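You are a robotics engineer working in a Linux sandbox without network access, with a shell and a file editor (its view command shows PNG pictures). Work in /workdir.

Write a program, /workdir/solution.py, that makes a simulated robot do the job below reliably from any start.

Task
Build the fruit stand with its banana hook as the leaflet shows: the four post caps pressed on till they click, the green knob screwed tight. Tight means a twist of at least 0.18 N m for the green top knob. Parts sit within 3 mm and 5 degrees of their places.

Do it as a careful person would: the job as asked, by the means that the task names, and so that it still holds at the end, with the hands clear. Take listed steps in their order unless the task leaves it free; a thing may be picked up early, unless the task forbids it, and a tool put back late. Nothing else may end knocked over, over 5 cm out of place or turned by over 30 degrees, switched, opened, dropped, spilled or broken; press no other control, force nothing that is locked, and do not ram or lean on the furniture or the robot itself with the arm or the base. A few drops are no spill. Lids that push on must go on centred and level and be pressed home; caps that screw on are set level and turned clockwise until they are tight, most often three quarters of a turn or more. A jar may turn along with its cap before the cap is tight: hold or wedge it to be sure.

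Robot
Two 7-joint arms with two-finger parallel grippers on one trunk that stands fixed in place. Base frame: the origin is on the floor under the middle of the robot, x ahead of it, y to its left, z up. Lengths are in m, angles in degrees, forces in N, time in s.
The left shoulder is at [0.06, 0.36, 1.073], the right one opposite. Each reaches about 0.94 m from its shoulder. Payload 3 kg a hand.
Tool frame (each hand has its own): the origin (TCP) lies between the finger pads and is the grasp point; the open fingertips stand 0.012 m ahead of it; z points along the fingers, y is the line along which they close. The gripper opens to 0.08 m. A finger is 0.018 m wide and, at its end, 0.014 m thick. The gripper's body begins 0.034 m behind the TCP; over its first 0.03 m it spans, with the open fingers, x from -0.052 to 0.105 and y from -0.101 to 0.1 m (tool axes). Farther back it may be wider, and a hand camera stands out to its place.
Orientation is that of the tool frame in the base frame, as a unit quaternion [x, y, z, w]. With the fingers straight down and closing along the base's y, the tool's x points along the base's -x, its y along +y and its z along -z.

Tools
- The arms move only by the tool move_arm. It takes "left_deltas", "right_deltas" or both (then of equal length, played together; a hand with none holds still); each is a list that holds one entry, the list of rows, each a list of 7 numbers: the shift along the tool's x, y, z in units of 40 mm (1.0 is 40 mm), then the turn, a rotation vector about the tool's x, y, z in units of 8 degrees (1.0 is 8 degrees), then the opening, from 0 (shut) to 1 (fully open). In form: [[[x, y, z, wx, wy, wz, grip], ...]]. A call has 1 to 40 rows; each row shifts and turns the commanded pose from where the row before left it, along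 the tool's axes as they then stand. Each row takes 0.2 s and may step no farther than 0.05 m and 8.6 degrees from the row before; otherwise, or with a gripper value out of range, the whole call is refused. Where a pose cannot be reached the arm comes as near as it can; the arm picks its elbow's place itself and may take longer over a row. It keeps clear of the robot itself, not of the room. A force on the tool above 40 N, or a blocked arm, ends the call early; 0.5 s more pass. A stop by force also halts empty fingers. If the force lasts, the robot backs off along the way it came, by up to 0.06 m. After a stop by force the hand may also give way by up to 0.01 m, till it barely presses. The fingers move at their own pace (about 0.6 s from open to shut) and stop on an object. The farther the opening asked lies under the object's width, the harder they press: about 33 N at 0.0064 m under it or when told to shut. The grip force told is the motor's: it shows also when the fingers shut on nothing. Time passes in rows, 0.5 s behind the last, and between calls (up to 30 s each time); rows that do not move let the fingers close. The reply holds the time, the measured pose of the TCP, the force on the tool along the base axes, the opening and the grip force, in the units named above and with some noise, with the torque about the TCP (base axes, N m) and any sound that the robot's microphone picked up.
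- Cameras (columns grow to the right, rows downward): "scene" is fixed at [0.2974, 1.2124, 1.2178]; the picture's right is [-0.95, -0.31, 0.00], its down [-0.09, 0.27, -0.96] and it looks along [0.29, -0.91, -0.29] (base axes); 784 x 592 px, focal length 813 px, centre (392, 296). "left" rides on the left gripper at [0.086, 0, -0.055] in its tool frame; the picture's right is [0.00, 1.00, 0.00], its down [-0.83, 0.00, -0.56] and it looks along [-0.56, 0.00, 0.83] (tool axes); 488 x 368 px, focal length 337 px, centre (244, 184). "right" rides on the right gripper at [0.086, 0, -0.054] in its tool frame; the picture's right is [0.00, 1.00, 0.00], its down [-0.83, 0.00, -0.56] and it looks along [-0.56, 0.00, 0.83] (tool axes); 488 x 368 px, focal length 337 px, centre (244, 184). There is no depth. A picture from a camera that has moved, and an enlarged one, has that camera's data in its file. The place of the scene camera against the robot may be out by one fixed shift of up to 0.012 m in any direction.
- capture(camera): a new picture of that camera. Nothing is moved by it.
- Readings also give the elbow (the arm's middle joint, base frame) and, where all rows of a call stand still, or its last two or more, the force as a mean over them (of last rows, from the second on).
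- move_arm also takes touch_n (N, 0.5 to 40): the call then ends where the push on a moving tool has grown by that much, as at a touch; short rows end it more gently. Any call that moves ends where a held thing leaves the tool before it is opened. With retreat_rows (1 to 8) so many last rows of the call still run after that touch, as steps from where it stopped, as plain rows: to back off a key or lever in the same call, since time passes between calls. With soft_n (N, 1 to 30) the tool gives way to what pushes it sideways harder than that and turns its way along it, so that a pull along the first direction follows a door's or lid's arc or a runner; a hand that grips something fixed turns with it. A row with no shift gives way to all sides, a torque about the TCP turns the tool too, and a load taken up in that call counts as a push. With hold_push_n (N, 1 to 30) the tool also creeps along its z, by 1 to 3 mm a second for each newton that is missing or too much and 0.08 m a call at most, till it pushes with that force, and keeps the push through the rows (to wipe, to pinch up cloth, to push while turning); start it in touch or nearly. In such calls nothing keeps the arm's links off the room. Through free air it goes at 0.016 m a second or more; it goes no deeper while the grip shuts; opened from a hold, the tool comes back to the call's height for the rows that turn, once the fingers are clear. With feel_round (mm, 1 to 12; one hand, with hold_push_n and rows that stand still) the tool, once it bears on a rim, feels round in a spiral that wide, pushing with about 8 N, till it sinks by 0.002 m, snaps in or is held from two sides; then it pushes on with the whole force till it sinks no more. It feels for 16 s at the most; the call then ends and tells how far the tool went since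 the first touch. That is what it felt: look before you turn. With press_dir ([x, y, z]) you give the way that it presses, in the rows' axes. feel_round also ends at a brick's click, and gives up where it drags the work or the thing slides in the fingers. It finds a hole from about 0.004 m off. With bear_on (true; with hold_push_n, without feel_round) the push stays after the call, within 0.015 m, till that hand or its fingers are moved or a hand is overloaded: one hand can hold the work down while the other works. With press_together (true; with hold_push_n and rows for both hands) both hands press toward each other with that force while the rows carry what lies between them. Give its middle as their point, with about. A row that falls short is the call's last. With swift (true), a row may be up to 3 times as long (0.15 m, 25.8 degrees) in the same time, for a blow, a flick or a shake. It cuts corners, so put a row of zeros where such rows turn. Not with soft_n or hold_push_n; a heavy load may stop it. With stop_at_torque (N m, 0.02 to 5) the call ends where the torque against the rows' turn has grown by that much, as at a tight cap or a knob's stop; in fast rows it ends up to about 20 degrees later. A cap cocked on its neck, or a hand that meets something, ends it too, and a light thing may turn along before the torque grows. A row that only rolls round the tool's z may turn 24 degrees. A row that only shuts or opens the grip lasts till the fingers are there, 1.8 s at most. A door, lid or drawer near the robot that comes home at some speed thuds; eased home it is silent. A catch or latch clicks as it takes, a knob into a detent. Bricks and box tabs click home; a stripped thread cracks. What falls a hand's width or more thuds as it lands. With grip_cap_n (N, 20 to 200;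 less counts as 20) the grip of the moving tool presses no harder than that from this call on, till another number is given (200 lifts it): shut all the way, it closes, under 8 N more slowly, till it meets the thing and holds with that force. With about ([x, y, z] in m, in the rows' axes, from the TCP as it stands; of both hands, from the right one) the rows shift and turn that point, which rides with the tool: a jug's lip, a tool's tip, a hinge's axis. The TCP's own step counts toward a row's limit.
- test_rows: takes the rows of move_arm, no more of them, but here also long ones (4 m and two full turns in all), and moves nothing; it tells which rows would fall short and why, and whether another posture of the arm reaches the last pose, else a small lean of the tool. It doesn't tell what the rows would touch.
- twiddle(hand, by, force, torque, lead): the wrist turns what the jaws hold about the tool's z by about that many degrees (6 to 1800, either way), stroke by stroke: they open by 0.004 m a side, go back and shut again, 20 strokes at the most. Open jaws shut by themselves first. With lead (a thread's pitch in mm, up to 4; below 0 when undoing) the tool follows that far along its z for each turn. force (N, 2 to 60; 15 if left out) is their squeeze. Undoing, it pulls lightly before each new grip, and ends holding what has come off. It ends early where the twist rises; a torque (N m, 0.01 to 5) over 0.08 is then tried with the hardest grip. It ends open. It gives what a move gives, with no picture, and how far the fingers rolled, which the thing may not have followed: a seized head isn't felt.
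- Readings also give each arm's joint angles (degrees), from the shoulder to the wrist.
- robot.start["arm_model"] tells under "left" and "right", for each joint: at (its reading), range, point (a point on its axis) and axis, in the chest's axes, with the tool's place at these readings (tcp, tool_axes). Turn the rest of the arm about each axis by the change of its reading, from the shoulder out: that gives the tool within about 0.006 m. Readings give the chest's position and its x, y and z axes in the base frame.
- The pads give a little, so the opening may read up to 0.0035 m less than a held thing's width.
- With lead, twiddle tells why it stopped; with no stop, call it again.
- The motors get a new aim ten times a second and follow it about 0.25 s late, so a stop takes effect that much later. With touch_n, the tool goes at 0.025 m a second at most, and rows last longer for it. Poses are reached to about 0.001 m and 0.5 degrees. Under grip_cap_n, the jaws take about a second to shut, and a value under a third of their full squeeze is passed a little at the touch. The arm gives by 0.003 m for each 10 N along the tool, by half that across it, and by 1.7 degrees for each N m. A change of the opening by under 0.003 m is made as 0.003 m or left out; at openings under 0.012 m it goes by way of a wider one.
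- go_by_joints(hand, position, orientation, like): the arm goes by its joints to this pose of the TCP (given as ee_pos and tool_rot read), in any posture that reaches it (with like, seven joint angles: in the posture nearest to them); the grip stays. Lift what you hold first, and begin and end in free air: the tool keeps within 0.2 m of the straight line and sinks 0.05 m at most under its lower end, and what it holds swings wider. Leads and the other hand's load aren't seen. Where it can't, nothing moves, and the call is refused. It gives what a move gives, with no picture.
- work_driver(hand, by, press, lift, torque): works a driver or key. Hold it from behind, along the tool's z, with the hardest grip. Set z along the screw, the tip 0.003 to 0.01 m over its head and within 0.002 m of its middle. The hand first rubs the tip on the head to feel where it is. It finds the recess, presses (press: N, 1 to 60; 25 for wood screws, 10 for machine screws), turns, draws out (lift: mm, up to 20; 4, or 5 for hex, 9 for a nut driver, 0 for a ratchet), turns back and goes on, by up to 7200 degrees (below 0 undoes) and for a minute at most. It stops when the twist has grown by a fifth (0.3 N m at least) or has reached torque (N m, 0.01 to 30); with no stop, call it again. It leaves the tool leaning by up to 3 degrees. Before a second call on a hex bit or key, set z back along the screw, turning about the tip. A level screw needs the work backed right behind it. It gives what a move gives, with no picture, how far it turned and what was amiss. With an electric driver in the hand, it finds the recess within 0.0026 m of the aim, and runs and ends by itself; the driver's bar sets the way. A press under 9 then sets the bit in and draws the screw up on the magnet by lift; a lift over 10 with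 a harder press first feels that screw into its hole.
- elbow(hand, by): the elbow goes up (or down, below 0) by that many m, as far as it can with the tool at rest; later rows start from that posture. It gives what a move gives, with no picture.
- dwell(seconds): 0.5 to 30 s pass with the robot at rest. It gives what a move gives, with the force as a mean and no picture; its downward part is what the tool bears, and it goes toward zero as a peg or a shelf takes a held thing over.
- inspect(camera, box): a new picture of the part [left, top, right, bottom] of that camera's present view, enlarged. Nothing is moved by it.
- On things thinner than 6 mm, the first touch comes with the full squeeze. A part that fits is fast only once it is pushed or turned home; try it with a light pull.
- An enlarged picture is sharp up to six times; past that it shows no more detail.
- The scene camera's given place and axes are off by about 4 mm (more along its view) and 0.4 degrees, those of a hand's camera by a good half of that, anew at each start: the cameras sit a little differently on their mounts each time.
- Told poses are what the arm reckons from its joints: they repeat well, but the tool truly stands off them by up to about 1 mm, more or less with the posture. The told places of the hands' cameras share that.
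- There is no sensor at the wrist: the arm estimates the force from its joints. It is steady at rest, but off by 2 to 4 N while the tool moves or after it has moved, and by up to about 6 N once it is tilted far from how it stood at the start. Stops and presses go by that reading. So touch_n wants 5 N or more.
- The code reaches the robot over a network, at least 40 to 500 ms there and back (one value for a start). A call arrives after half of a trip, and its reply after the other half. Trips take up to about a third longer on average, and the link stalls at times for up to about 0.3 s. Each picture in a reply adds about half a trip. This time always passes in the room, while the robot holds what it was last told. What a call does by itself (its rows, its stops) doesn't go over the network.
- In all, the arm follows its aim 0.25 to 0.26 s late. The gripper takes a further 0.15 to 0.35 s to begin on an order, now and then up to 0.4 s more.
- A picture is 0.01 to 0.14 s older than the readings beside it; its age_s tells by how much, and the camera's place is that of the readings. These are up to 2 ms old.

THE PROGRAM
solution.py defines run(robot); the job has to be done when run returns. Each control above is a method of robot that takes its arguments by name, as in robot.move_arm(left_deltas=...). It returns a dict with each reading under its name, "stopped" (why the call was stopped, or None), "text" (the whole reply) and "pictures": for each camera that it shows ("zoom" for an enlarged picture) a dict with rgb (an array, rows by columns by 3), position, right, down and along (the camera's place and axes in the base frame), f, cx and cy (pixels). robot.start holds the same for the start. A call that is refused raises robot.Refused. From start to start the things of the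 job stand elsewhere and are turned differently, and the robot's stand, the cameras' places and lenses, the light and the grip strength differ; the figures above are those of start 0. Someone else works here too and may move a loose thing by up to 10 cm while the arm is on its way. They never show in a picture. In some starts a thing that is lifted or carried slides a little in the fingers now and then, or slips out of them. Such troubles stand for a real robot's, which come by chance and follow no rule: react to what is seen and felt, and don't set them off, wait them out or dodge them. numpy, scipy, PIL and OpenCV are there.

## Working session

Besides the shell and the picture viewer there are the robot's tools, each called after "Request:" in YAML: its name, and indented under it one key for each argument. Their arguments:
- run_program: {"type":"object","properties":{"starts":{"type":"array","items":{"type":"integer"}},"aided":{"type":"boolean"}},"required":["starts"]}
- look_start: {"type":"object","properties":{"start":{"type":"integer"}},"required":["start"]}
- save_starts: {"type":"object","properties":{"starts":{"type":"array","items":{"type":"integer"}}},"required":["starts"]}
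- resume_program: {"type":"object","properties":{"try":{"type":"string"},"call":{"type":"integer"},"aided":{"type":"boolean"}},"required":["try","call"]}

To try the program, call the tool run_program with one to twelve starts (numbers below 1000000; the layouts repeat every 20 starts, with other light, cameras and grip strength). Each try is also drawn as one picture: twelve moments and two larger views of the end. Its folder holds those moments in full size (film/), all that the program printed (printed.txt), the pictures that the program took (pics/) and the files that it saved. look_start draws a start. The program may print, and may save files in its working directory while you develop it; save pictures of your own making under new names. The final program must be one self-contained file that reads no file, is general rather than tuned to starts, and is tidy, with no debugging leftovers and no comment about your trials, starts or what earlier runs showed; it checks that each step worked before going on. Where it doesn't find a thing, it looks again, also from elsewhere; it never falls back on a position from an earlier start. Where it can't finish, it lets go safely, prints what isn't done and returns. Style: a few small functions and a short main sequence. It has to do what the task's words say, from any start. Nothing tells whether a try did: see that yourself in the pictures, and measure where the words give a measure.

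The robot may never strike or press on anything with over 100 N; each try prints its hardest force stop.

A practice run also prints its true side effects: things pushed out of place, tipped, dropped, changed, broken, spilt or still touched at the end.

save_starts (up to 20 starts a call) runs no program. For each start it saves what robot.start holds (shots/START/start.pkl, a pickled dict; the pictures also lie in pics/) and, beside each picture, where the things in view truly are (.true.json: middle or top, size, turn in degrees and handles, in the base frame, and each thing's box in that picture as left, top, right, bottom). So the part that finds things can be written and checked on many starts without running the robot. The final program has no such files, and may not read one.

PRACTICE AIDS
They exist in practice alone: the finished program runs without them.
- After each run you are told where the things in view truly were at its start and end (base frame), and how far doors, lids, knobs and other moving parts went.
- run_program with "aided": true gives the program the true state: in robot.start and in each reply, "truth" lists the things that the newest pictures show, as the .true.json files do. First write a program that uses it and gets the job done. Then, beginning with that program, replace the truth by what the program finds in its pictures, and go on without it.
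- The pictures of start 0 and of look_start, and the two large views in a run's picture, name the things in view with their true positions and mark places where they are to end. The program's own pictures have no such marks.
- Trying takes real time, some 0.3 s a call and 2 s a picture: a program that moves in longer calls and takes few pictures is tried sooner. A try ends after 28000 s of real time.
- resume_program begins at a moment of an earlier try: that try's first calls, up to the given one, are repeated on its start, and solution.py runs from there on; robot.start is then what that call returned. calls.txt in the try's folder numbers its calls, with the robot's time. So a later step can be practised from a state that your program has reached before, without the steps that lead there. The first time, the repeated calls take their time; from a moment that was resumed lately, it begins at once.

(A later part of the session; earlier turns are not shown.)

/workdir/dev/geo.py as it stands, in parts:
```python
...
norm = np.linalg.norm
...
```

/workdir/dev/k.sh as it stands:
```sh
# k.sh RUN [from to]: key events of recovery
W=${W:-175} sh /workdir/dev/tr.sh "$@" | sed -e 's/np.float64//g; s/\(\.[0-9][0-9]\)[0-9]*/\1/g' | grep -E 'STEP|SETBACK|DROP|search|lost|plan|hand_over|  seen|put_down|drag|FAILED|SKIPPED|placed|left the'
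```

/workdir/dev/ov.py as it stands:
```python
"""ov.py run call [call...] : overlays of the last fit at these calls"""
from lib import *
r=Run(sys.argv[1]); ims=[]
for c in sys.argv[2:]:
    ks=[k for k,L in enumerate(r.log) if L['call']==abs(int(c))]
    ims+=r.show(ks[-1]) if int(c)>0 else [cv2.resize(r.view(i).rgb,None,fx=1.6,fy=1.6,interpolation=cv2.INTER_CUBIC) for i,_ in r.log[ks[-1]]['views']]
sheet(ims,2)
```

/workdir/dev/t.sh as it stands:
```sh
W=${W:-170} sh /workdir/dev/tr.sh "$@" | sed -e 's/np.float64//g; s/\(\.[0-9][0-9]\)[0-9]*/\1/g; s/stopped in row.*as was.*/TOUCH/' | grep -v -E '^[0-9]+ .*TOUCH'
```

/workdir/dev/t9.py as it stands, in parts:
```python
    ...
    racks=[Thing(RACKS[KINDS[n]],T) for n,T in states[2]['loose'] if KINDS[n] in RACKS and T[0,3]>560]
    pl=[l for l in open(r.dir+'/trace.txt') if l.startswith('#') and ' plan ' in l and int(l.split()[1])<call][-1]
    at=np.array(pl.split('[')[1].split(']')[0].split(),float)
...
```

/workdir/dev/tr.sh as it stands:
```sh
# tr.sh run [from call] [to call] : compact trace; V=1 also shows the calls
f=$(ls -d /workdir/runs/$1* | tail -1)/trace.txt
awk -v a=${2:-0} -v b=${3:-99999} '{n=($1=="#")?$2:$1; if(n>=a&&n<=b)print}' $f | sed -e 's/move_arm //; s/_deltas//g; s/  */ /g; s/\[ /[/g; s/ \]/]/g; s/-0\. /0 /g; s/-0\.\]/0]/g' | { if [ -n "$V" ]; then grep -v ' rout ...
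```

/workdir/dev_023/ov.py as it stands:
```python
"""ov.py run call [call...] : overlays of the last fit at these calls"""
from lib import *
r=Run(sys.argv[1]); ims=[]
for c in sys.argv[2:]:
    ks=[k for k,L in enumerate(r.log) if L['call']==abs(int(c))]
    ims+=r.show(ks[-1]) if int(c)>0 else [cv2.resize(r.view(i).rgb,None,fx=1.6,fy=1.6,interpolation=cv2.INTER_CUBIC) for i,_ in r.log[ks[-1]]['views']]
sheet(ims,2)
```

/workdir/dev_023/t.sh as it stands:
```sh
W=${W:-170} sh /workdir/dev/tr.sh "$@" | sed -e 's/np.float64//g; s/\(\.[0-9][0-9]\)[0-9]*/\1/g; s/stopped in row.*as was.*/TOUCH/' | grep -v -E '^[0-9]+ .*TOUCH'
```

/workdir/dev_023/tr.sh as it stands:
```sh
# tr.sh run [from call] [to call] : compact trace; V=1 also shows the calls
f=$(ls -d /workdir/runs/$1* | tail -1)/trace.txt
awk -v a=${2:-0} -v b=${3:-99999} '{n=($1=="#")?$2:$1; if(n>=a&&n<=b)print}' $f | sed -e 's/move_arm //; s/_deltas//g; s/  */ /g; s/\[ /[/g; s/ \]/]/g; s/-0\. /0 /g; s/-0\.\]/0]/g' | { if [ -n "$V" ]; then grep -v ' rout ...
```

View /workdir/pics/m.png

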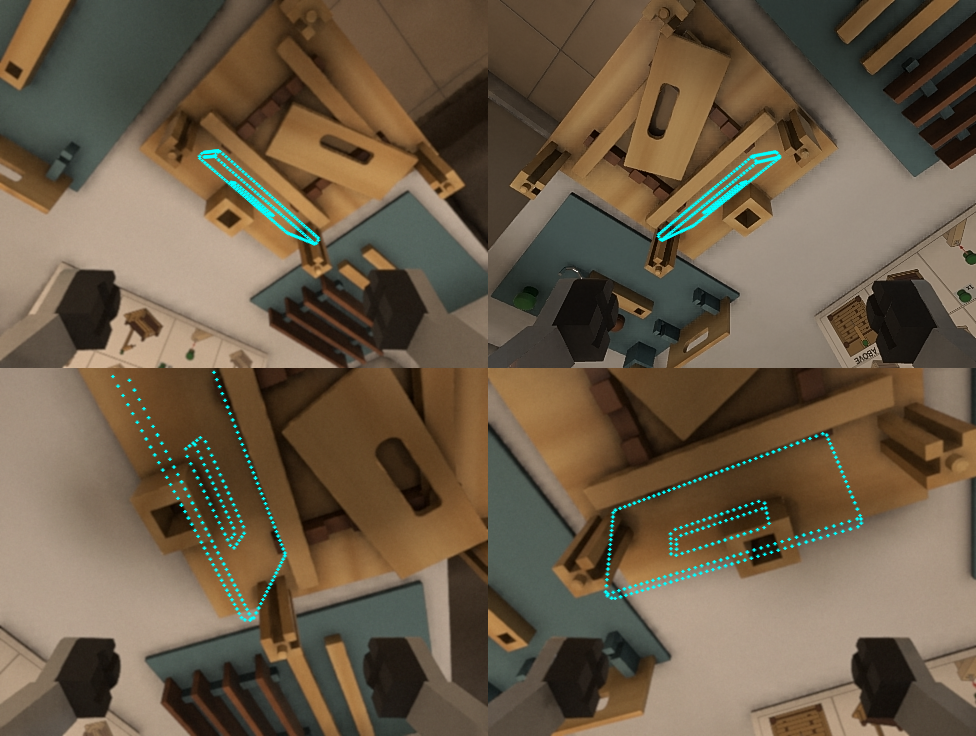

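```bash
cd /workdir; for s in 104; do echo == $s; sh dev/k.sh 024_start$s | grep -v 'search [a-z ]*near' | head -60; done; sh dev/t.sh 024_start106 123 133; V=1 W=200 sh dev/tr.sh 024_start106 104 114 | cut -c1-110
```

```text
== 104
# 0 === STEP 1 wall 0
# 24 === STEP 2 wall 57
# 45 === STEP 3 bearer wall 80
# 47 plan bearer right [701.92 -221.67 748.] hold [0. 0. 20.] [0. 0. -1.] cant 0.0 head 4.0 cost 21.0
# 57 TEST DROP bearer [694.42 -122.64 883.7]
# 59 SETBACK the right arm stopped on its way: test drop
# 85 lost bearer [694.22 -122.42 883.6] 0.3 True
# 94 drag bearer right [696.21 -162.83 758.5] by [-22.46 19.89 0.] at [696.21 -162.83 783.] [0 0. -1.] 20.4
# 110 drag bearer left [675.19 -139.53 747.] by [-84.93 -3.33 0.] at [647.21 -140.63 768.] [0. 0 -1.] 113.9
# 130 plan bearer right [591.82 -133.88 747.] hold [-60. 2. 10.5] [0. -1. 0.] cant 0.0 head 2.0 cost 12.9
# 140 hand_over bearer right hold [36. 0 22.] [0 0. -1.] from [-60. 2. 10.5] 16.8
# 161 SETBACK the stand is not where it was
# 175 put_down bearer left [776. 184. 748.] [-1. 0. 0.] [0. 0. 1.] 53.2
# 183 plan bearer right [699.46 -176.96 748.] hold [-36. 0. 20.] [0. 0. -1.] cant 0.0 head 3.0 cost 23.1
# 208 placed bearer [-0.37 0.26 -0.15] [-0.34 -0.09 0.07]
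# 208 === STEP 4 bearer wall 379
# 210 plan bearer left [776. 184. 748.] hold [-36. 0. 20.] [0. 0. -1.] cant 0.0 head -180.0 cost 37.9
# 220 TEST DROP bearer [709.62 31.61 883.31]
# 222 SETBACK the left arm stopped on its way: test drop
# 248 lost bearer [709.92 31.53 883.31] 0.33 True
# 259 plan bearer right [650.89 50.34 767.] hold [24. 9.2 10.5] [0 -1. 0.] cant 0.0 head 165.0 cost 27.4
# 268 hand_over bearer right hold [-48. 0. 20.2] [0. 0. -1.] from [24. 9.2 10.5] 21.8
# 303 placed bearer [0.34 0.27 -0.03] [0.11 -0.07 -0.05]
# 303 === STEP 5 wall 521
# 324 === STEP 6 slat wall 539
# 326 plan slat left [578.17 308.21 748.] hold [34. 0 14.5] [0 0. -1.] cant 0.0 head -89.0 cost 15.0
# 351 placed slat [-0.33 -0.33 -0.06] [-0.24 -0.17 0.01]
# 351 === STEP 9 slat wall 562
# 353 plan slat left [622.08 309.09 748.] hold [34. 0 14.5] [0 0. -1.] cant 0.0 head -89.0 cost 15.4
# 364 TEST DROP slat [566.03 -0.5 806.7]
# 366 SETBACK the left arm stopped on its way: test drop
# 392 lost slat [565.9 -0.7 806.8] 0.45 True
# 403 plan slat left [567.36 -0.98 766.62] hold [-34. 0. 16.38] [-0.26 0. -0.97] cant 0.0 head -90.0 cost 18.3
# 428 placed slat [-0.35 0.21 -0.25] [0.01 -0.09 0.16]
# 428 === STEP 10 end board wall 662
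# 430 plan end board right [823.63 -238.42 748.] hold [0. 0. 60.] [0. 0. -1.] cant 0.0 head 94.0 cost 11.3
# 442 TEST DROP end board [620.25 112.25 887.9]
# 444 SETBACK the right arm stopped on its way: test drop
# 470 lost end board [620.25 112.25 887.6] 0.39 True
# 481 plan end board left [622.46 111.19 761.43] hold [0. 0. 60.] [0 0. -1.] cant 0.0 head 0.0 cost 8.0
# 506 placed end board [1.47 -0.51 0.02] [-0.23 0.11 0.25]
# 506 === STEP 11 end board wall 791
# 508 plan end board right [864.24 -235.48 748.] hold [-15. 0. 60.] [0. 0. -1.] cant 4.0 head 94.0 cost 27.5
# 518 TEST DROP end board [864.47 -235.57 938.17]
# 520 SETBACK the right arm stopped on its way: test drop
# 546 lost end board [864.57 -235.47 938.07] 0.17 True
# 555 plan end board right [868.14 -234.59 775.97] hold [0 -2. 34.] [0. 1. 0] cant 0.0 head 94.0 cost 20.7
# 564 SETBACK there is no room to put the end board down
# 577 SETBACK there is no room to put the end board down
# 588 SETBACK there is no room to put the end board down
# 599 SETBACK there is no room to put the end board down
# 610 SETBACK there is no room to put the end board down
# 610 SKIPPED a step went wrong six times
# 610 FAILED a step went wrong six times
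# 123 cand 377 378 0.85 [578.97 -138.23 747.] [1. 0 0] [0 -1. 0] -0.0
# 123 cand 369 378 0.85 [578.97 -138.23 747.] [-1. 0. 0.] [0 -1. 0] -0.0
# 123 cand 367 369 0.86 [578.91 -138.23 746.42] [1. 0 0] [0 -1. 0.] -0.7
# 123 search close bearer near [579. -137. 747.] -> [578.97 -138.23 747.] [1. 0 0] [0 -1. 0] 0.85
# 123 plan bearer right [578.98 -127.73 747.] hold [-48. 2. 10.5] [0. -1. 0.] cant 0.0 head -0.0 cost 9.9
# 127 look_over bearer [0.3 0 0.18] [0. 0.14 0.] 1.0
128 right {'right': 5, 'touch_n': 10} [0.53, -0.13, 0.79] F [-0.2, 0.1, -0.8] w 0.07 E [0.26, -0.29, 1.32] J [13.5, 25.7, 10.3, 132.2, -10.6, 22.5, 32.2] stop
# 129 look_over bearer [0.51 0 0.1] [0. -0.07 0.] 0.87
131 right {'right': 10, 'touch_n': 10} [0.53, -0.13, 0.79] F [-0.6, 0.6, -0.5] w 0.03 E [0.26, -0.29, 1.32] J [13.4, 25.8, 10.3, 132.3, -10.6, 21.9, 32.0] stop
# 131 SETBACK the fingers met something over the bearer
104 right {'right': 28} [0.6285, -0.2979, 1.0549] F [-0.4, 0.2, -0.6] w 0.0799 E [0.166, -0.374, 1.382] J [-34
105 right {'right': 2} [0.6284, -0.298, 1.0548] F [-0.5, 0.0, -0.8] w 0.0799 E [0.166, -0.374, 1.382] J [-34.3
106 left {'left': 15} [0.6713, -0.136, 1.0577] F [0.3, -0.6, 1.0] w 0.0799 E [0.2978, 0.1759, 1.2001] J [35.3,
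# 106 lag [0.29 0.5 -1.49] [0.3 -0.13 0.06]
107 left {'left': 9} [0.671, -0.1364, 0.7977] F [-0.2, 0.0, 1.0] w 0.0799 E [0.3181, 0.166, 1.1179] J [34.9, 6
108 left {'left': 1} [0.6711, -0.1364, 0.7979] F [-0.3, 0.0, 1.1] w 0.0 E [0.3181, 0.166, 1.1179] J [34.9, 67.
109 left {'left': 11, 'touch_n': 6} [0.6716, -0.1368, 0.7662] F [0.0, -0.4, 0.0] w 0.0 E [0.3201, 0.1631, 1.09
# 109 lag [-0.46 0.74 -6.2] [-0.16 0 0.06]
110 left {'left': 3} [0.6719, -0.1371, 0.7662] F [-0.9, 0.2, 3.2] w 0.0 E [0.32, 0.1629, 1.0912] J [35.3, 72.3
# 110 lag [-0.3 0.31 -2.5] [0 0. 0]
111 left {'left': 31, 'touch_n': 25} [0.5514, -0.1387, 0.7661] F [0.0, -1.6, 5.9] w 0.0 E [0.287, 0.1669, 1.20
# 111 lag [-1.37 -0.26 -1.9] [0.08 0.08 0.]
112 left {'left': 6} [0.5513, -0.1371, 0.8133] F [0.8, 0.2, -1.2] w 0.0 E [0.2769, 0.1781, 1.2349] J [37.3, 45
# 112 lag [0.51 -0.31 1.28] [0.06 -0.1 0]
113 left {'left': 21} [0.6309, 0.2991, 1.0564] F [-0.2, 0.5, -0.3] w 0.0799 E [0.1682, 0.3591, 1.3811] J [1.1,
114 left {'left': 2} [0.6308, 0.299, 1.0562] F [0.1, 0.5, -0.4] w 0.0799 E [0.167, 0.3591, 1.382] J [1.1, 4.5,
```

```bash
cd /workdir; for s in 129 105; do echo == $s; sh dev/k.sh 024_start$s | grep -v -E 'search [a-bd-z][a-z ]*near|STEP|placed' | head -60; done
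```

```text
== 129
# 47 plan bearer right [704.59 -210.8 748.] hold [0. 0. 20.] [0. 0. -1.] cant 0.0 head -0.0 cost 21.1
# 58 TEST DROP bearer [677.94 75.5 824.6]
# 60 SETBACK the right arm stopped on its way: test drop
# 86 lost bearer [677.74 75.3 824.2] 0.22 True
# 95 search close bearer near [677. 79. 767.] -> [677.06 79.22 767.] [0.98 0.22 0.] [0.22 -0.98 0] 0.94
# 95 plan bearer left [674.77 89.47 767.] hold [-24. 11. 10.5] [0. -1. 0.] cant 0.0 head 13.0 cost 23.6
# 104 hand_over bearer left hold [48. 0 20.2] [0 0. -1.] from [-24. 11. 10.5] 21.8
# 140 plan bearer right [705.4 -165.14 748.] hold [0. 0. 20.] [0. 0. -1.] cant 0.0 head -0.0 cost 21.2
# 166 SETBACK the left arm stopped on its way: out of reach
# 214 plan slat left [581.66 325.43 748.] hold [34. 0 14.5] [0 0. -1.] cant 0.0 head -90.0 cost 15.4
# 224 TEST DROP slat [646.24 97.11 856.95]
# 226 SETBACK the left arm stopped on its way: test drop
# 252 lost slat [645.69 97.7 856.8] 0.28 True
# 261 search close slat near [605. 113. 772.] -> [604.88 112.86 772.87] [-0.53 -0.83 0.16] [-0.02 0.2 0.98] 0.89
# 263 plan slat left [605.01 111.44 766.02] hold [0. 0. 14.5] [0. 0. -1.] cant 0.0 head -122.0 cost 47.9
# 293 plan slat left [625.49 323.8 748.] hold [34. 0 14.5] [0 0. -1.] cant 0.0 head -90.0 cost 15.7
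# 321 plan end board right [825.66 -236.36 748.] hold [0. 0. 60.] [0. 0. -1.] cant 0.0 head 90.0 cost 11.4
# 330 SETBACK the end board is not in the right hand
# 356 lost end board [825.14 -235.76 815.7] 0.36 True
# 365 search close end board near [825. -236. 782.] -> [824.22 -235.17 782.] [0. 1. 0] [0 0. 1.] 0.88
# 367 plan end board right [824.22 -235.17 748.] hold [0. 0. 60.] [0. 0. -1.] cant 0.0 head 90.0 cost 9.6
# 377 TEST DROP end board [808.32 -208.54 912.3]
# 379 SETBACK the right arm stopped on its way: test drop
# 405 lost hook arm [724.14 -266.75 758.] 0.43 False
# 405 lost end board [807.93 -207.6 912.8] 0.13 True
# 414 search close hook arm near [724. -267. 758.] -> [716.4 -265.67 758.84] [-1. 0 0.] [0. 0 1.] 0.31
# 423 search close end board near [773. -225. 767.] -> [773.05 -223.95 767.31] [0.06 -0.98 0.19] [-1. -0.06 0.01] 0.84
# 423 plan end board right [806.99 -221.98 767.1] hold [60. 9.2 34.] [0 -1. 0.] cant 0.0 head 93.0 cost 36.3
# 432 hand_over end board right hold [-36. 0. 60.] [0. 0. -1.] from [60. 9.2 34.] 0.8
# 469 plan end board right [866.6 -237.5 748.] hold [0. 0. 61.] [0.14 0. -0.99] cant 4.0 head 90.0 cost 28.1
# 478 TEST DROP end board [865.89 -237.03 826.77]
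# 480 SETBACK the end board is not in the right hand
# 506 lost end board [865.89 -237.13 826.67] 0.12 True
# 515 search close hook arm near [720. -266. 758.] -> [719.05 -265.23 758.51] [-1. 0.01 0.] [0. 0. 1.] 0.77
# 525 search close end board near [869. -235. 781.] -> [867.11 -233.88 781.48] [-0.01 -1. 0.] [0 0. 1.] 0.85
# 527 plan end board right [867.13 -233.95 747.48] hold [0. 0. 61.] [-0.14 0. -0.99] cant 4.0 head 89.0 cost 28.1
== 105
# 47 plan bearer right [700.36 -209.02 748.] hold [0. 0. 20.] [0. 0. -1.] cant 0.0 head 1.0 cost 21.1
# 52 SETBACK the bearer is not where it was
# 76 lost bearer [700.15 -209.3 758.5] 0.21 True
# 85 search close bearer near [648. -222. 758.] -> [647.41 -221.99 758.5] [1. 0.02 0] [0. 0 1.] 0.85
# 87 plan bearer right [700.14 -164.34 748.] hold [0. 0. 20.] [0. 0. -1.] cant 0.0 head 1.0 cost 21.1
# 114 plan bearer right [647.41 -221.99 748.] hold [-36. 0. 20.] [0. 0. -1.] cant 0.0 head 1.0 cost 22.7
# 160 SETBACK the stand is not where it was
# 207 plan slat left [581.04 325.41 748.] hold [34. 0 16.38] [0.26 0 -0.97] cant 0.0 head -90.0 cost 16.2
# 216 TEST DROP slat [581.39 324.23 785.11]
# 218 SETBACK the slat is not in the left hand
# 244 lost slat [581.46 324.23 785.2] 0.25 True
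# 253 search close slat near [581. 325. 755.] -> [580.81 324.44 755.] [0. 1. 0.] [0 0 1.] 0.88
# 255 plan slat left [580.81 324.44 748.] hold [34. 0 16.38] [0.26 0 -0.97] cant 0.0 head -90.0 cost 16.3
# 282 plan slat left [624.86 324.91 748.] hold [34. 0 16.38] [0.26 0 -0.97] cant 0.0 head -90.0 cost 17.0
# 309 plan end board right [820.61 -231.02 748.] hold [0. 0. 60.] [0. 0. -1.] cant 0.0 head 91.0 cost 11.2
# 319 TEST DROP end board [754.29 -118.99 912.]
# 321 SETBACK the right arm stopped on its way: test drop
# 347 lost end board [754.06 -118.24 912.1] 0.21 True
# 356 search close end board near [755. -115. 794.] -> [754.71 -115.78 794.] [-0.49 -0.87 0.] [0. 0. 1.] 0.89
# 358 plan end board right [754.71 -115.78 760.] hold [0. 0. 60.] [0 0. -1.] cant 0.0 head 61.0 cost 14.7
# 385 plan end board right [861.85 -232.04 748.] hold [0. 0. 61.] [0.14 0. -0.99] cant 3.00 head 91.0 cost 24.0
```

```bash
cd /workdir; f() { V=1 W=420 sh dev/tr.sh $1 $2 $3 | sed -e 's/E \[[^]]*\]//; s/\(\.[0-9][0-9][0-9]\)[0-9]*/\1/g'| cut -c1-${4:-260}; }; f 024_start106 127 131 330; echo; f 024_start105 139 160; echo; f 024_start129 163 166 400
```

```text
# 127 look_over bearer [0.3 0 0.18] [0. 0.14 0.] 1.0
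128 right {'right': 5, 'touch_n': 10} [0.531, -0.138, 0.793] F [-0.2, 0.1, -0.8] w 0.079  J [13.5, 25.7, 10.3, 132.2, -10.6, 22.5, 32.2] stopped in row 5 (right hand): the force on the tool changed by as much as was asked; the commanded pose now lies on the row's line, as far along as the tool got stopped in row 5 (right hand): 
# 128 lag [-0.41 0.4 -4.7] [-0.46 -0.12 -0.23]
# 129 look_over bearer [0.51 0 0.1] [0. -0.07 0.] 0.87
130 right {'right': 1} [0.531, -0.138, 0.793] F [-0.1, 0.1, -0.7] w 0.038  J [13.5, 25.7, 10.2, 132.1, -10.6, 22.6, 32.3] 
131 right {'right': 10, 'touch_n': 10} [0.532, -0.138, 0.793] F [-0.6, 0.6, -0.5] w 0.038  J [13.4, 25.8, 10.3, 132.3, -10.6, 21.9, 32.0] stopped in row 2 (right hand): the force on the tool changed by as much as was asked; the commanded pose now lies on the row's line, as far along as the tool got stopped in row 2 (right hand):
# 131 lag [-0.81 0.3 -44.4] [-0.8 -0.34 -0.34]
# 131 SETBACK the fingers met something over the bearer

# 139 measure bearer part [0.32 -0.29 0.19] [0 -0.06 -0.66] base [0.41 -0.43 0] [0.02] share 0.89 cam [0.24 -0.34 -0.82]
# 139 placed bearer [-0.17 0.16 -0.21] [0.11 -0.07 -0.49]
# 139 === STEP 5 wall 236
140 left {'left': 8} [0.593, 0.128, 1.056] F [0.4, 0.5, -0.2] w 0.080  J [9.7, 6.6, 14.3, 112.7, -1.8, 60.8, -65.0] 
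141 left {'left': 5} [0.593, 0.127, 0.924] F [0.4, 0.5, 0.0] w 0.080  J [10.4, 16.9, 13.5, 119.9, -5.5, 43.7, -62.6] 
142 right {'right': 20} [0.595, -0.095, 1.095] F [-0.7, 1.0, 1.1] w 0.079  J [17.4, 7.7, 9.4, 105.1, -1.6, 67.6, -63.4] 
# 142 lag [-0.85 -0.6 -0.7] [-0.16 0.32 -0.44]
143 right {'right': 6} [0.594, -0.096, 0.925] F [0.9, -0.5, 0.3] w 0.079  J [20.3, 18.7, 6.3, 116.6, -3.0, 44.9, -62.0] 
# 145 see_stand [679.16 16.37 740.] 0.35 [-0.12 0.18 0] 0.89
146 left {'left': 6, 'touch_n': 10} [0.593, 0.128, 0.859] F [0.3, 1.3, 0.6] w 0.05  J [13.5, 23.9, 9.9, 120.6, -6.6, 35.9, -61.9] 
147 right {'right': 6, 'touch_n': 10} [0.595, -0.096, 0.860] F [1.2, -1.4, 0.9] w 0.049  J [20.4, 25.6, 5.9, 117.2, -4.4, 37.4, -61.0] 
# 149 see_stand [679.49 15.45 740.] 0.35 [0.33 -0.92 0.] 0.86
150 left {'left': 10, 'touch_n': 10} [0.592, 0.127, 0.814] F [1.3, 0.6, 0.5] w 0.05  J [14.2, 29.4, 9.0, 120.1, -8.3, 31.0, -60.7] 
151 right {'right': 11, 'touch_n': 10} [0.594, -0.097, 0.815] F [0.0, -0.6, 0.8] w 0.049  J [20.6, 30.9, 5.4, 116.8, -5.4, 32.5, -60.4] 
152 left {'left': 1, 'right': 1} [0.593, 0.127, 0.814] F [2.1, 0.9, 1.7] w 0.025  J [14.2, 29.4, 8.9, 120.0, -8.2, 31.0, -60.6] 
153 left {'left': 11, 'right': 11} [0.547, 0.117, 0.814] F [-2.4, -0.2, 1.3] w 0.025  J [15.9, 25.2, 9.8, 127.9, -8.6, 27.5, -57.4] stopped in row 10 (right hand): the force on the tool passed its limit at 40 N (the readings are from after the stop); the comma
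# 153 lag [5.09 11.91 0.14] [0 -0.1 -0.2]
# 153 lag [-3.95 -12.33 -0.42] [-0.09 0.04 -0.15]
154 left {'left': 1, 'right': 1} [0.547, 0.117, 0.814] F [0.5, -0.5, 0.7] w 0.05  J [15.9, 25.1, 9.8, 127.9, -8.6, 27.4, -57.4] stops so far: 1, the hardest at 40 N
# 154 lag [0. -1.6 -0.1] [0.08 0.08 0.]
155 left {'left': 5} [0.548, 0.117, 0.854] F [0.8, -0.2, -1.0] w 0.05  J [14.8, 19.9, 11.2, 128.4, -6.8, 32.2, -58.7] stops so far: 1, the hardest at 40 N
156 left {'left': 3} [0.548, 0.117, 0.924] F [1.1, 0.0, 0.1] w 0.080  J [13.4, 11.5, 13.0, 127.7, -3.6, 41.0, -60.9] stops so far: 1, the hardest at 40 N
157 right {'right': 5} [0.548, -0.108, 0.855] F [-0.3, -0.3, -2.1] w 0.05  J [20.0, 20.1, 6.9, 127.4, -4.6, 32.7, -59.7] stops so far: 1, the hardest at 40 N
158 right {'right': 3} [0.549, -0.108, 0.925] F [1.2, 0.3, 0.2] w 0.080  J [19.0, 12.0, 8.2, 126.6, -2.7, 41.7, -61.1] stops so far: 1, the hardest at 40 N
# 160 see_stand [624.68 5.61 740.] 0.18 [3.68 5.61 0] 0.24
# 160 SETBACK the stand is not where it was

163 right {'right': 3} [0.680, -0.045, 0.866] F [-1.7, -2.2, 2.1] w 0.079  J [68.9, 57.3, -55.7, 88.4, 51.1, 62.7, 0.5] 
# 165 measure bearer part [0.05 -0.1 -0.46] [0. 0.18 -0.23] base [-0.01 0.54 0.] [0.02] share 0.94 cam [-0.25 -0.37 -0.14]
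# 165 placed bearer [0.33 -0.37 -0.03] [-0.11 -0.06 -0.1]
# 165 === STEP 5 wall 250
166 left {'left': 8} [0.595, 0.134, 1.054] F [-0.2, 0.1, -0.4] w 0.080  J [-12.8, 7.8, 36.9, 113.1, -4.8, 60.4, -63.4] left hand out of reach, approached as far as the arm can: row 8 (row 8: the arm would meet the other arm; short by 0.008 m and 1.0 degrees)
# 166 lag [7.15 2.11 0.8] [-0.08 -0.57 -0.15]
# 166 SETBACK the left arm stopped on its way: out of reach
```

```bash
cd /workdir; f() { V=1 W=420 sh dev/tr.sh $1 $2 $3 | sed -e 's/E \[[^]]*\]//; s/\(\.[0-9][0-9][0-9]\)[0-9]*/\1/g'| cut -c1-${4:-260}; }; f 024_start104 140 161 200; cd dev; python3 ov.py 024_start104 161
```

```text
140 right {'right': 7} [0.532, -0.146, 0.793] F [-1.1, -0.5, -1.1] w 0.020  J [31.2, 25.2, -6.0, 132.7, 7.0, 22.4, 16.9] 
# 140 hand_over bearer right hold [36. 0 22.] [0 0. -1.] from [-60. 2. 10.5] 16.8
141 right {'right': 40} [0.624, -0.049, 0.896] F [-0.1, 0.3, -1.1] w 0.020  J [9.8, 25.9, 14.2, 124.5, -35.1, 0.4, -66.7] 
142 right {'right': 18} [0.668, -0.005, 0.896] F [0.0, 0.4, -1.4] w 0.020  J [-34.6, 72.8, 69.5, 103.3, -37.9, 30.6, -144.6] 
143 right {'right': 2} [0.667, -0.005, 0.896] F [0.0, 0.2, -1.1] w 0.020  J [-34.4, 72.3, 69.3, 103.3, -38.1, 30.6, -144.3] 
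144 left {'left': 24} [0.570, 0.053, 1.060] F [-1.6, -1.2, -2.1] w 0.079  J [11.5, 3.7, 11.1, 122.8, 57.5, 50.0, -15.4] 
145 left {'left': 5} [0.571, 0.053, 0.950] F [-1.8, -1.3, -1.1] w 0.079  J [11.7, 14.4, 12.5, 124.5, 65.9, 42.0, -28.9] 
# 149 seen [-0.42 0.23 1.71] [-0.28 0.02 -0.02] 0.7
150 left {'left': 5, 'touch_n': 10} [0.572, 0.025, 0.924] F [-1.4, -1.5, -0.9] w 0.034  J [16.0, 19.2, 11.5, 121.7, 69.0, 38.8, -30.4] 
151 left {'left': 8, 'touch_n': 10} [0.573, 0.003, 0.902] F [-0.8, -1.0, -0.5] w 0.034  J [17.3, 23.2, 12.7, 119.2, 70.8, 36.1, -31.5] 
152 left {'left': 1} [0.573, 0.003, 0.903] F [-1.7, -0.8, -1.3] w 0.013  J [17.6, 23.2, 12.5, 119.2, 70.1, 35.9, -30.7] 
153 right {'right': 1} [0.667, -0.005, 0.896] F [0.4, 0.6, -1.5] w 0.041  J [-34.3, 72.3, 69.3, 103.2, -37.9, 30.9, -144.3] 
154 right {'right': 8} [0.667, -0.053, 0.945] F [0.6, 1.1, -2.1] w 0.041  J [-43.2, 69.1, 74.9, 107.7, -35.6, 36.0, -145.6] 
155 elbow right {'hand': 'right', 'by': 0.1} [0.667, -0.054, 0.945] F [0.7, 0.7, 0.3] w 0.041  J [-32.5, 46.3, 59.9, 109.5, 9.2, 30.7, -174.4] 
156 right {'right': 29} [0.628, -0.301, 1.060] F [-0.5, 0.0, -0.8] w 0.079  J [-46.2, 5.6, 47.8, 117.0, 19.4, 58.6, -94.2] 
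157 right {'right': 2} [0.628, -0.301, 1.060] F [-0.4, -0.1, 0.1] w 0.079  J [-46.2, 5.7, 47.8, 117.0, 19.3, 58.6, -94.3] 
158 left {'left': 8} [0.642, 0.075, 0.903] F [-1.6, -1.3, 0.8] w 0.013  J [37.9, 29.2, -13.0, 104.4, 8.5, 47.2, 21.0] 
159 left {'left': 4} [0.642, 0.074, 0.806] F [0.0, -0.6, -1.1] w 0.013  J [36.0, 39.2, -10.4, 103.8, 10.9, 37.7, 19.5] 
# 161 base share 0.1
# 161 SETBACK the stand is not where it was
```

View /workdir/pics/m.png

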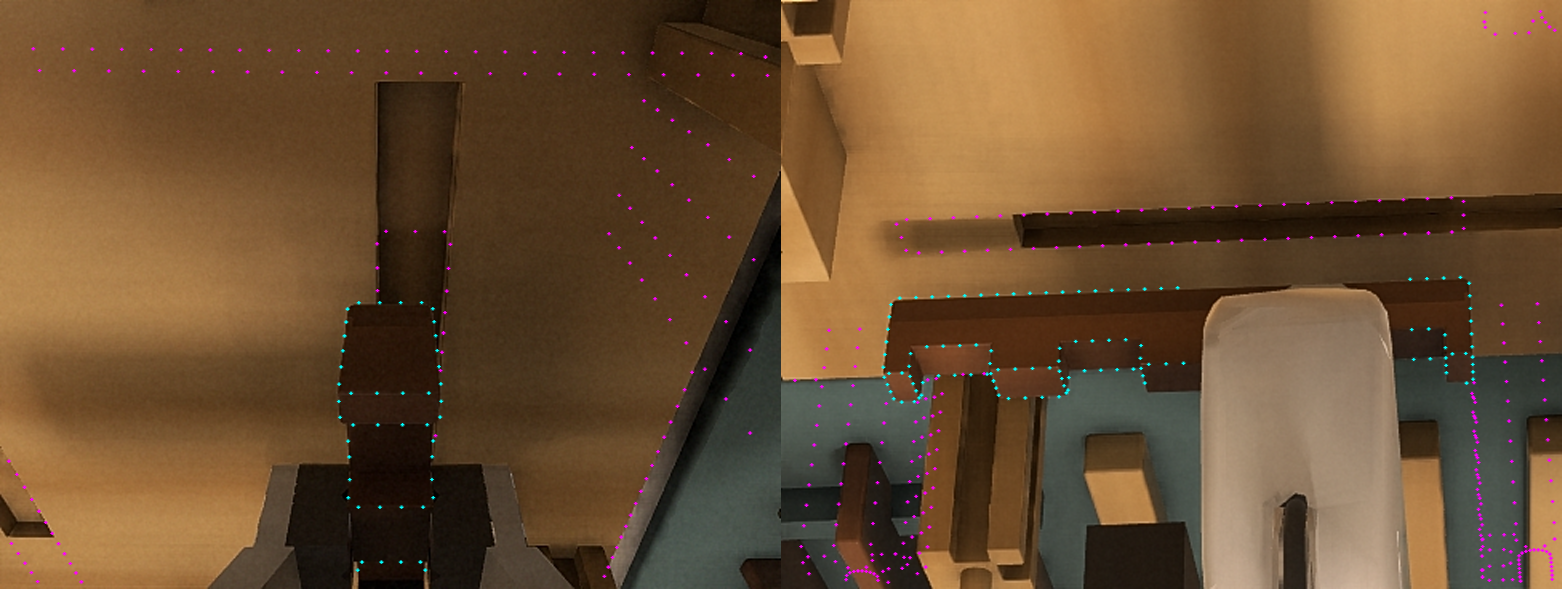

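```bash
cd /workdir; grep -E '^153 ' runs/024_start105/trace.txt | cut -c1-900; grep -A3 -E '^ *15[23]\b' runs/024_start105/calls.txt | cut -c1-400 | head; for d in runs/02[234]*; do grep -H -E "'left_deltas': [0-9]+, 'right_deltas': [0-9]{2}" $d/trace.txt | sed -e 's/runs\///; s/\/trace.txt//' | awk '{print $1, $(NF>0?0:0)}' | grep -o -E '^[^ ]*|F \[[^]]*\]' | paste - - | tr '\n' ' '; echo; done | cut -c1-200 | head -34; cd dev; python3 ov.py 024_start105 160 149
```

```text
153 move_arm left {'left_deltas': 11, 'right_deltas': 11} [0.5474, 0.1176, 0.8148] F [-2.4, -0.2, 1.3] w 0.0259 E [0.256, 0.2901, 1.324] J [15.9, 25.2, 9.8, 127.9, -8.6, 27.5, -57.4] stopped in row 10 (right hand): the force on the tool passed its limit at 40 N (the readings are from after the stop); the commanded pose is now the measured one stops so far: 1, the hardest at 40 N stopped in row 10 (right hand): the force on the tool passed its limit at 40 N (the readings are from after the stop); the commanded pose is now the measured one
152 292.1 s move_arm
153 294.8 s move_arm
154 296.5 s move_arm
155 298.2 s move_arm
156 299.4 s move_arm
022_start100:75	F [4.4, -1.7, -0.7] 022_start100:148	F [3.8, -0.5, 0.0] 
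022_start102:36	F [0.7, 1.4, -1.2] 
022_start111:36	F [-0.9, -0.4, 1.7] 022_start111:109	F [3.9, 1.2, 1.2] 022_start111:601	F [-4.6, -3.1, 1.1] 
022_start112:109	F [0.9, 2.8, 3.4] 
022_start113:36	F [5.2, 1.7, 0.1] 022_start113:109	F [2.6, 5.2, 1.1] 
022_start114:36	F [4.0, -0.6, 1.3] 022_start114:109	F [0.2, 3.3, 0.4] 022_start114:682	F [-2.7, -2.0, 0.4] 
022_start115:109	F [3.4, 6.1, -2.0] 
022_start116:109	F [2.0, 3.1, -1.7] 
022_start117:109	F [1.5, -1.6, -0.7] 022_start117:599	F [-3.9, -1.6, -0.7] 
022_start118:148	F [4.8, 4.3, 1.3] 
022_start119:36	F [1.6, 1.6, -0.2] 022_start119:159	F [-2.7, 4.3, 1.6] 
022_start120:109	F [5.4, 2.1, 1.6] 
023_start112:116	F [1.9, 2.3, 0.1] 023_start112:626	F [-2.7, -0.1, 1.3] 
023_start115:113	F [-0.7, 3.5, -0.4] 023_start115:597	F [-4.9, -2.1, 3.1] 
023_start116:120	F [6.4, -0.1, -0.6] 023_start116:602	F [-1.8, -1.4, -0.8] 
023_start121:113	F [-0.2, 4.0, 0.7] 023_start121:676	F [-6.7, -0.3, -0.1] 
023_start122:38	F [6.4, -3.4, -1.2] 023_start122:113	F [5.7, 1.0, -0.4] 023_start122:746	F [-1.9, -1.4, 0.2] 
023_start123:38	F [2.5, 3.0, 1.2] 023_start123:113	F [3.1, 3.7, -0.2] 023_start123:637	F [-4.1, 4.4, 1.1] 
023_start124:120	F [0.8, 4.3, 0.7] 023_start124:604	F [-0.1, -2.9, -0.4] 
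023_start125:113	F [0.1, 3.1, 2.0] 023_start125:701	F [-3.8, -2.2, 2.9] 
023_start126:113	F [4.7, 3.2, -0.7] 023_start126:710	F [-0.2, 1.3, -2.3] 
023_start127:123	F [1.9, 1.1, -0.4] 023_start127:676	F [-2.7, -2.9, 0.8] 
023_start128:113	F [-0.2, 1.9, 1.1] 023_start128:664	F [-1.8, 1.6, 1.8] 
023_start129:38	F [3.8, -0.9, 0.3] 023_start129:113	F [1.6, 0.1, 0.2] 023_start129:803	F [-5.8, -0.1, -0.7] 
024_start100:162	F [-0.1, -0.2, -0.3] 
024_start101:208	F [1.0, -0.1, 0.3] 
024_start103:38	F [5.8, 0.7, 0.6] 024_start103:113	F [2.4, 1.4, 0.4] 

024_start105:153	F [-2.4, -0.2, 1.3] 

024_start122:38	F [6.9, -3.8, 0.4] 024_start122:208	F [6.2, 1.1, -2.0] 
024_start129:38	F [2.4, 1.3, 3.3] 024_start129:205	F [4.1, -2.3, 0.4] 
```

View /workdir/pics/m.png

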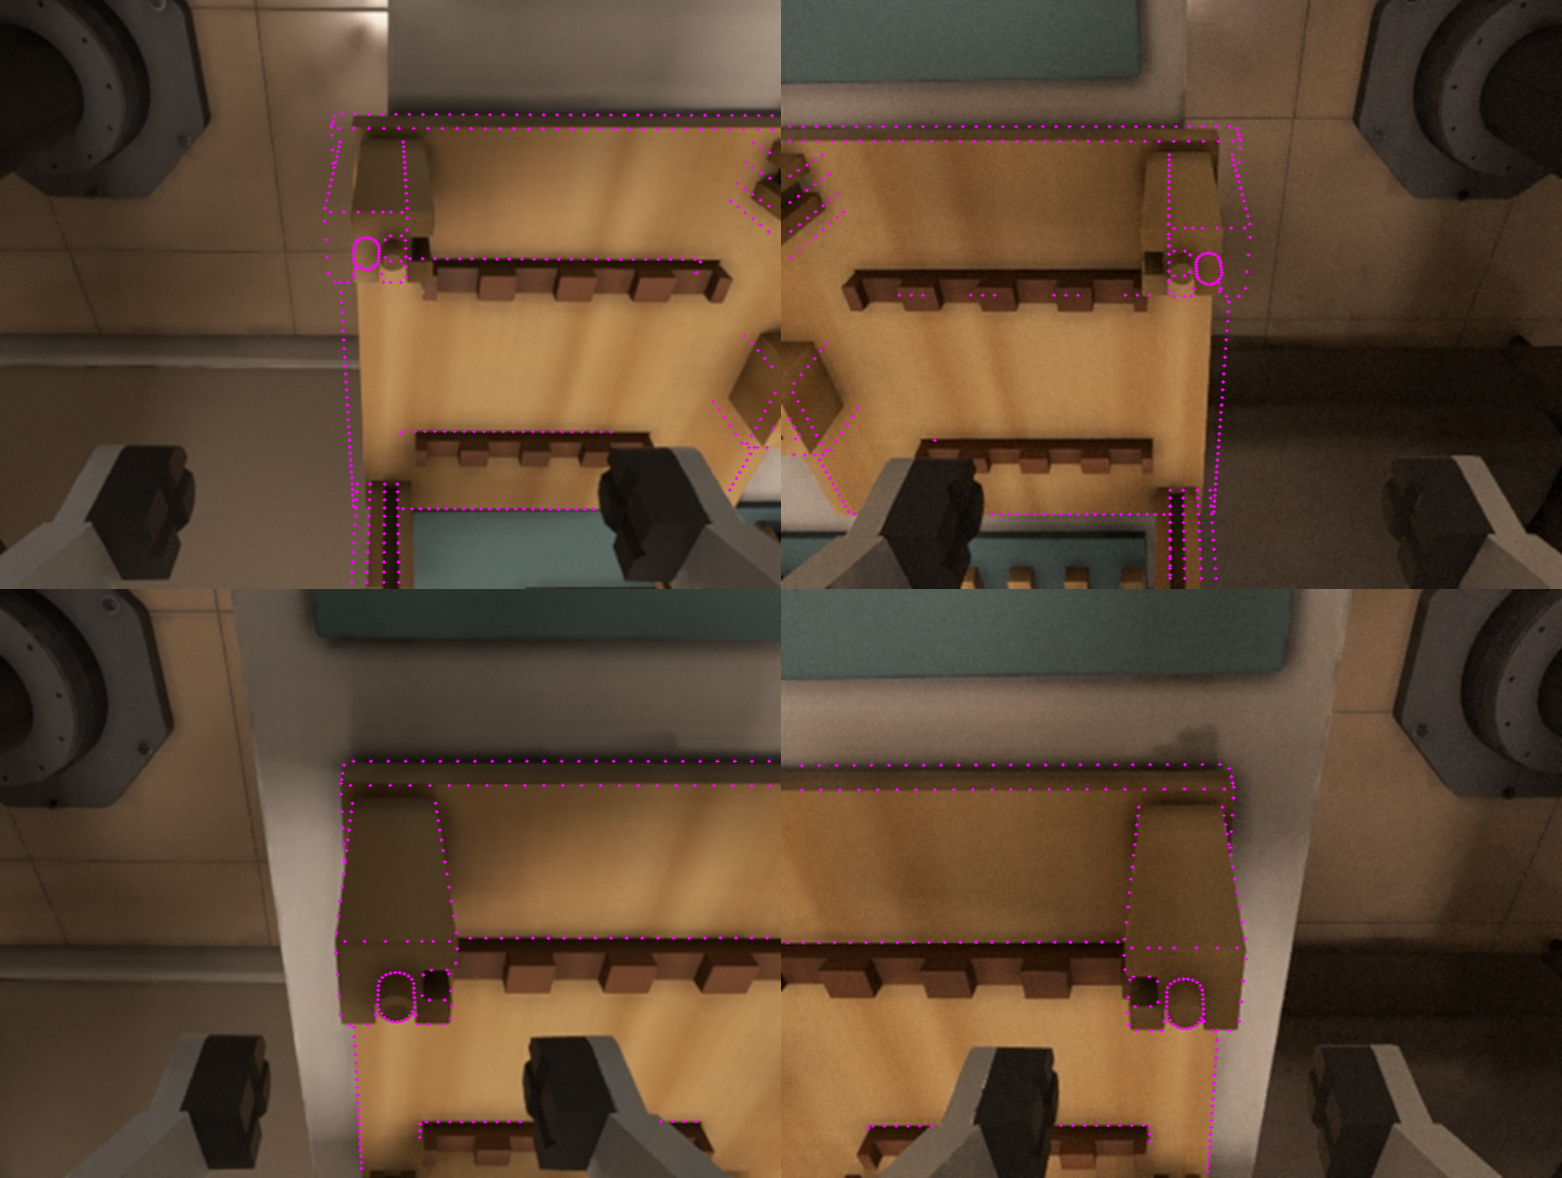

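```bash
cd /workdir/dev; cat > /tmp/s.py <<'EOF'
import glob,re,numpy as np
for pat in ('023','024'):
  for d in sorted(glob.glob(f'/workdir/runs/{pat}*')):
    out={'left':[],'right':[]}
    for l in open(d+'/trace.txt'):
        m=re.match(r'(\d+) \w+ (left|right) .*?\} \[(.*?)\].* E \[(.*?)\] J \[(.*?)\]',l)
        if m:
            p=np.array(m[3].split(','),float);e=np.array(m[4].split(','),float);s=1 if m[2]=='left' else -1
            sh=np.array([.06,.36*s,1.073]); u=(p-sh)[:2];u/=np.linalg.norm(u); v=(e-sh)[:2]
            out[m[2]].append(s*(u[0]*v[1]-u[1]*v[0])*1000)
    print(d[-12:],{k:np.percentile(v,[0,5,50,95,100]).round().tolist() for k,v in out.items()})
EOF
python3 /tmp/s.py
```

```text
023_start112 {'left': [-21.0, -15.0, 13.0, 30.0, 41.0], 'right': [-38.0, -34.0, 4.0, 38.0, 54.0]}
023_start115 {'left': [-25.0, -20.0, 9.0, 24.0, 28.0], 'right': [-70.0, -67.0, -22.0, 8.0, 27.0]}
023_start116 {'left': [-27.0, -20.0, 9.0, 23.0, 28.0], 'right': [-61.0, -51.0, -4.0, 22.0, 31.0]}
023_start121 {'left': [-22.0, -17.0, 9.0, 28.0, 37.0], 'right': [-55.0, -51.0, -6.0, 21.0, 30.0]}
023_start122 {'left': [-14.0, -5.0, 12.0, 44.0, 62.0], 'right': [-42.0, -34.0, 7.0, 42.0, 58.0]}
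023_start123 {'left': [-220.0, -103.0, 13.0, 28.0, 32.0], 'right': [-42.0, -34.0, 1.0, 22.0, 32.0]}
023_start124 {'left': [-9.0, -5.0, 17.0, 36.0, 39.0], 'right': [-43.0, -36.0, -1.0, 22.0, 36.0]}
023_start125 {'left': [-14.0, -11.0, 14.0, 35.0, 56.0], 'right': [-57.0, -48.0, -3.0, 21.0, 27.0]}
023_start126 {'left': [-22.0, -16.0, 8.0, 24.0, 40.0], 'right': [-27.0, -20.0, 9.0, 35.0, 45.0]}
023_start127 {'left': [-21.0, -15.0, 13.0, 30.0, 58.0], 'right': [-57.0, -51.0, -9.0, 15.0, 26.0]}
023_start128 {'left': [-15.0, -4.0, 17.0, 39.0, 46.0], 'right': [-78.0, -74.0, -15.0, 8.0, 27.0]}
023_start129 {'left': [-23.0, -5.0, 14.0, 50.0, 58.0], 'right': [-35.0, -16.0, 17.0, 54.0, 78.0]}
024_start100 {'left': [-126.0, -64.0, 19.0, 98.0, 142.0], 'right': [-70.0, -51.0, 0.0, 32.0, 84.0]}
024_start101 {'left': [-23.0, -1.0, 17.0, 91.0, 149.0], 'right': [-28.0, -9.0, 21.0, 55.0, 94.0]}
024_start103 {'left': [-8.0, -5.0, 7.0, 15.0, 16.0], 'right': [-35.0, -33.0, -8.0, 18.0, 29.0]}
024_start104 {'left': [-166.0, -141.0, -25.0, 27.0, 43.0], 'right': [-34.0, -9.0, 24.0, 115.0, 257.0]}
024_start105 {'left': [-7.0, -5.0, 17.0, 54.0, 63.0], 'right': [-27.0, -5.0, 7.0, 31.0, 65.0]}
024_start106 {'left': [-53.0, -32.0, 7.0, 45.0, 64.0], 'right': [-135.0, -113.0, 25.0, 99.0, 253.0]}
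024_start122 {'left': [-159.0, -49.0, 8.0, 73.0, 151.0], 'right': [-42.0, -40.0, 0.0, 34.0, 70.0]}
024_start129 {'left': [-147.0, -125.0, 22.0, 113.0, 132.0], 'right': [-154.0, -142.0, 2.0, 70.0, 124.0]}
```

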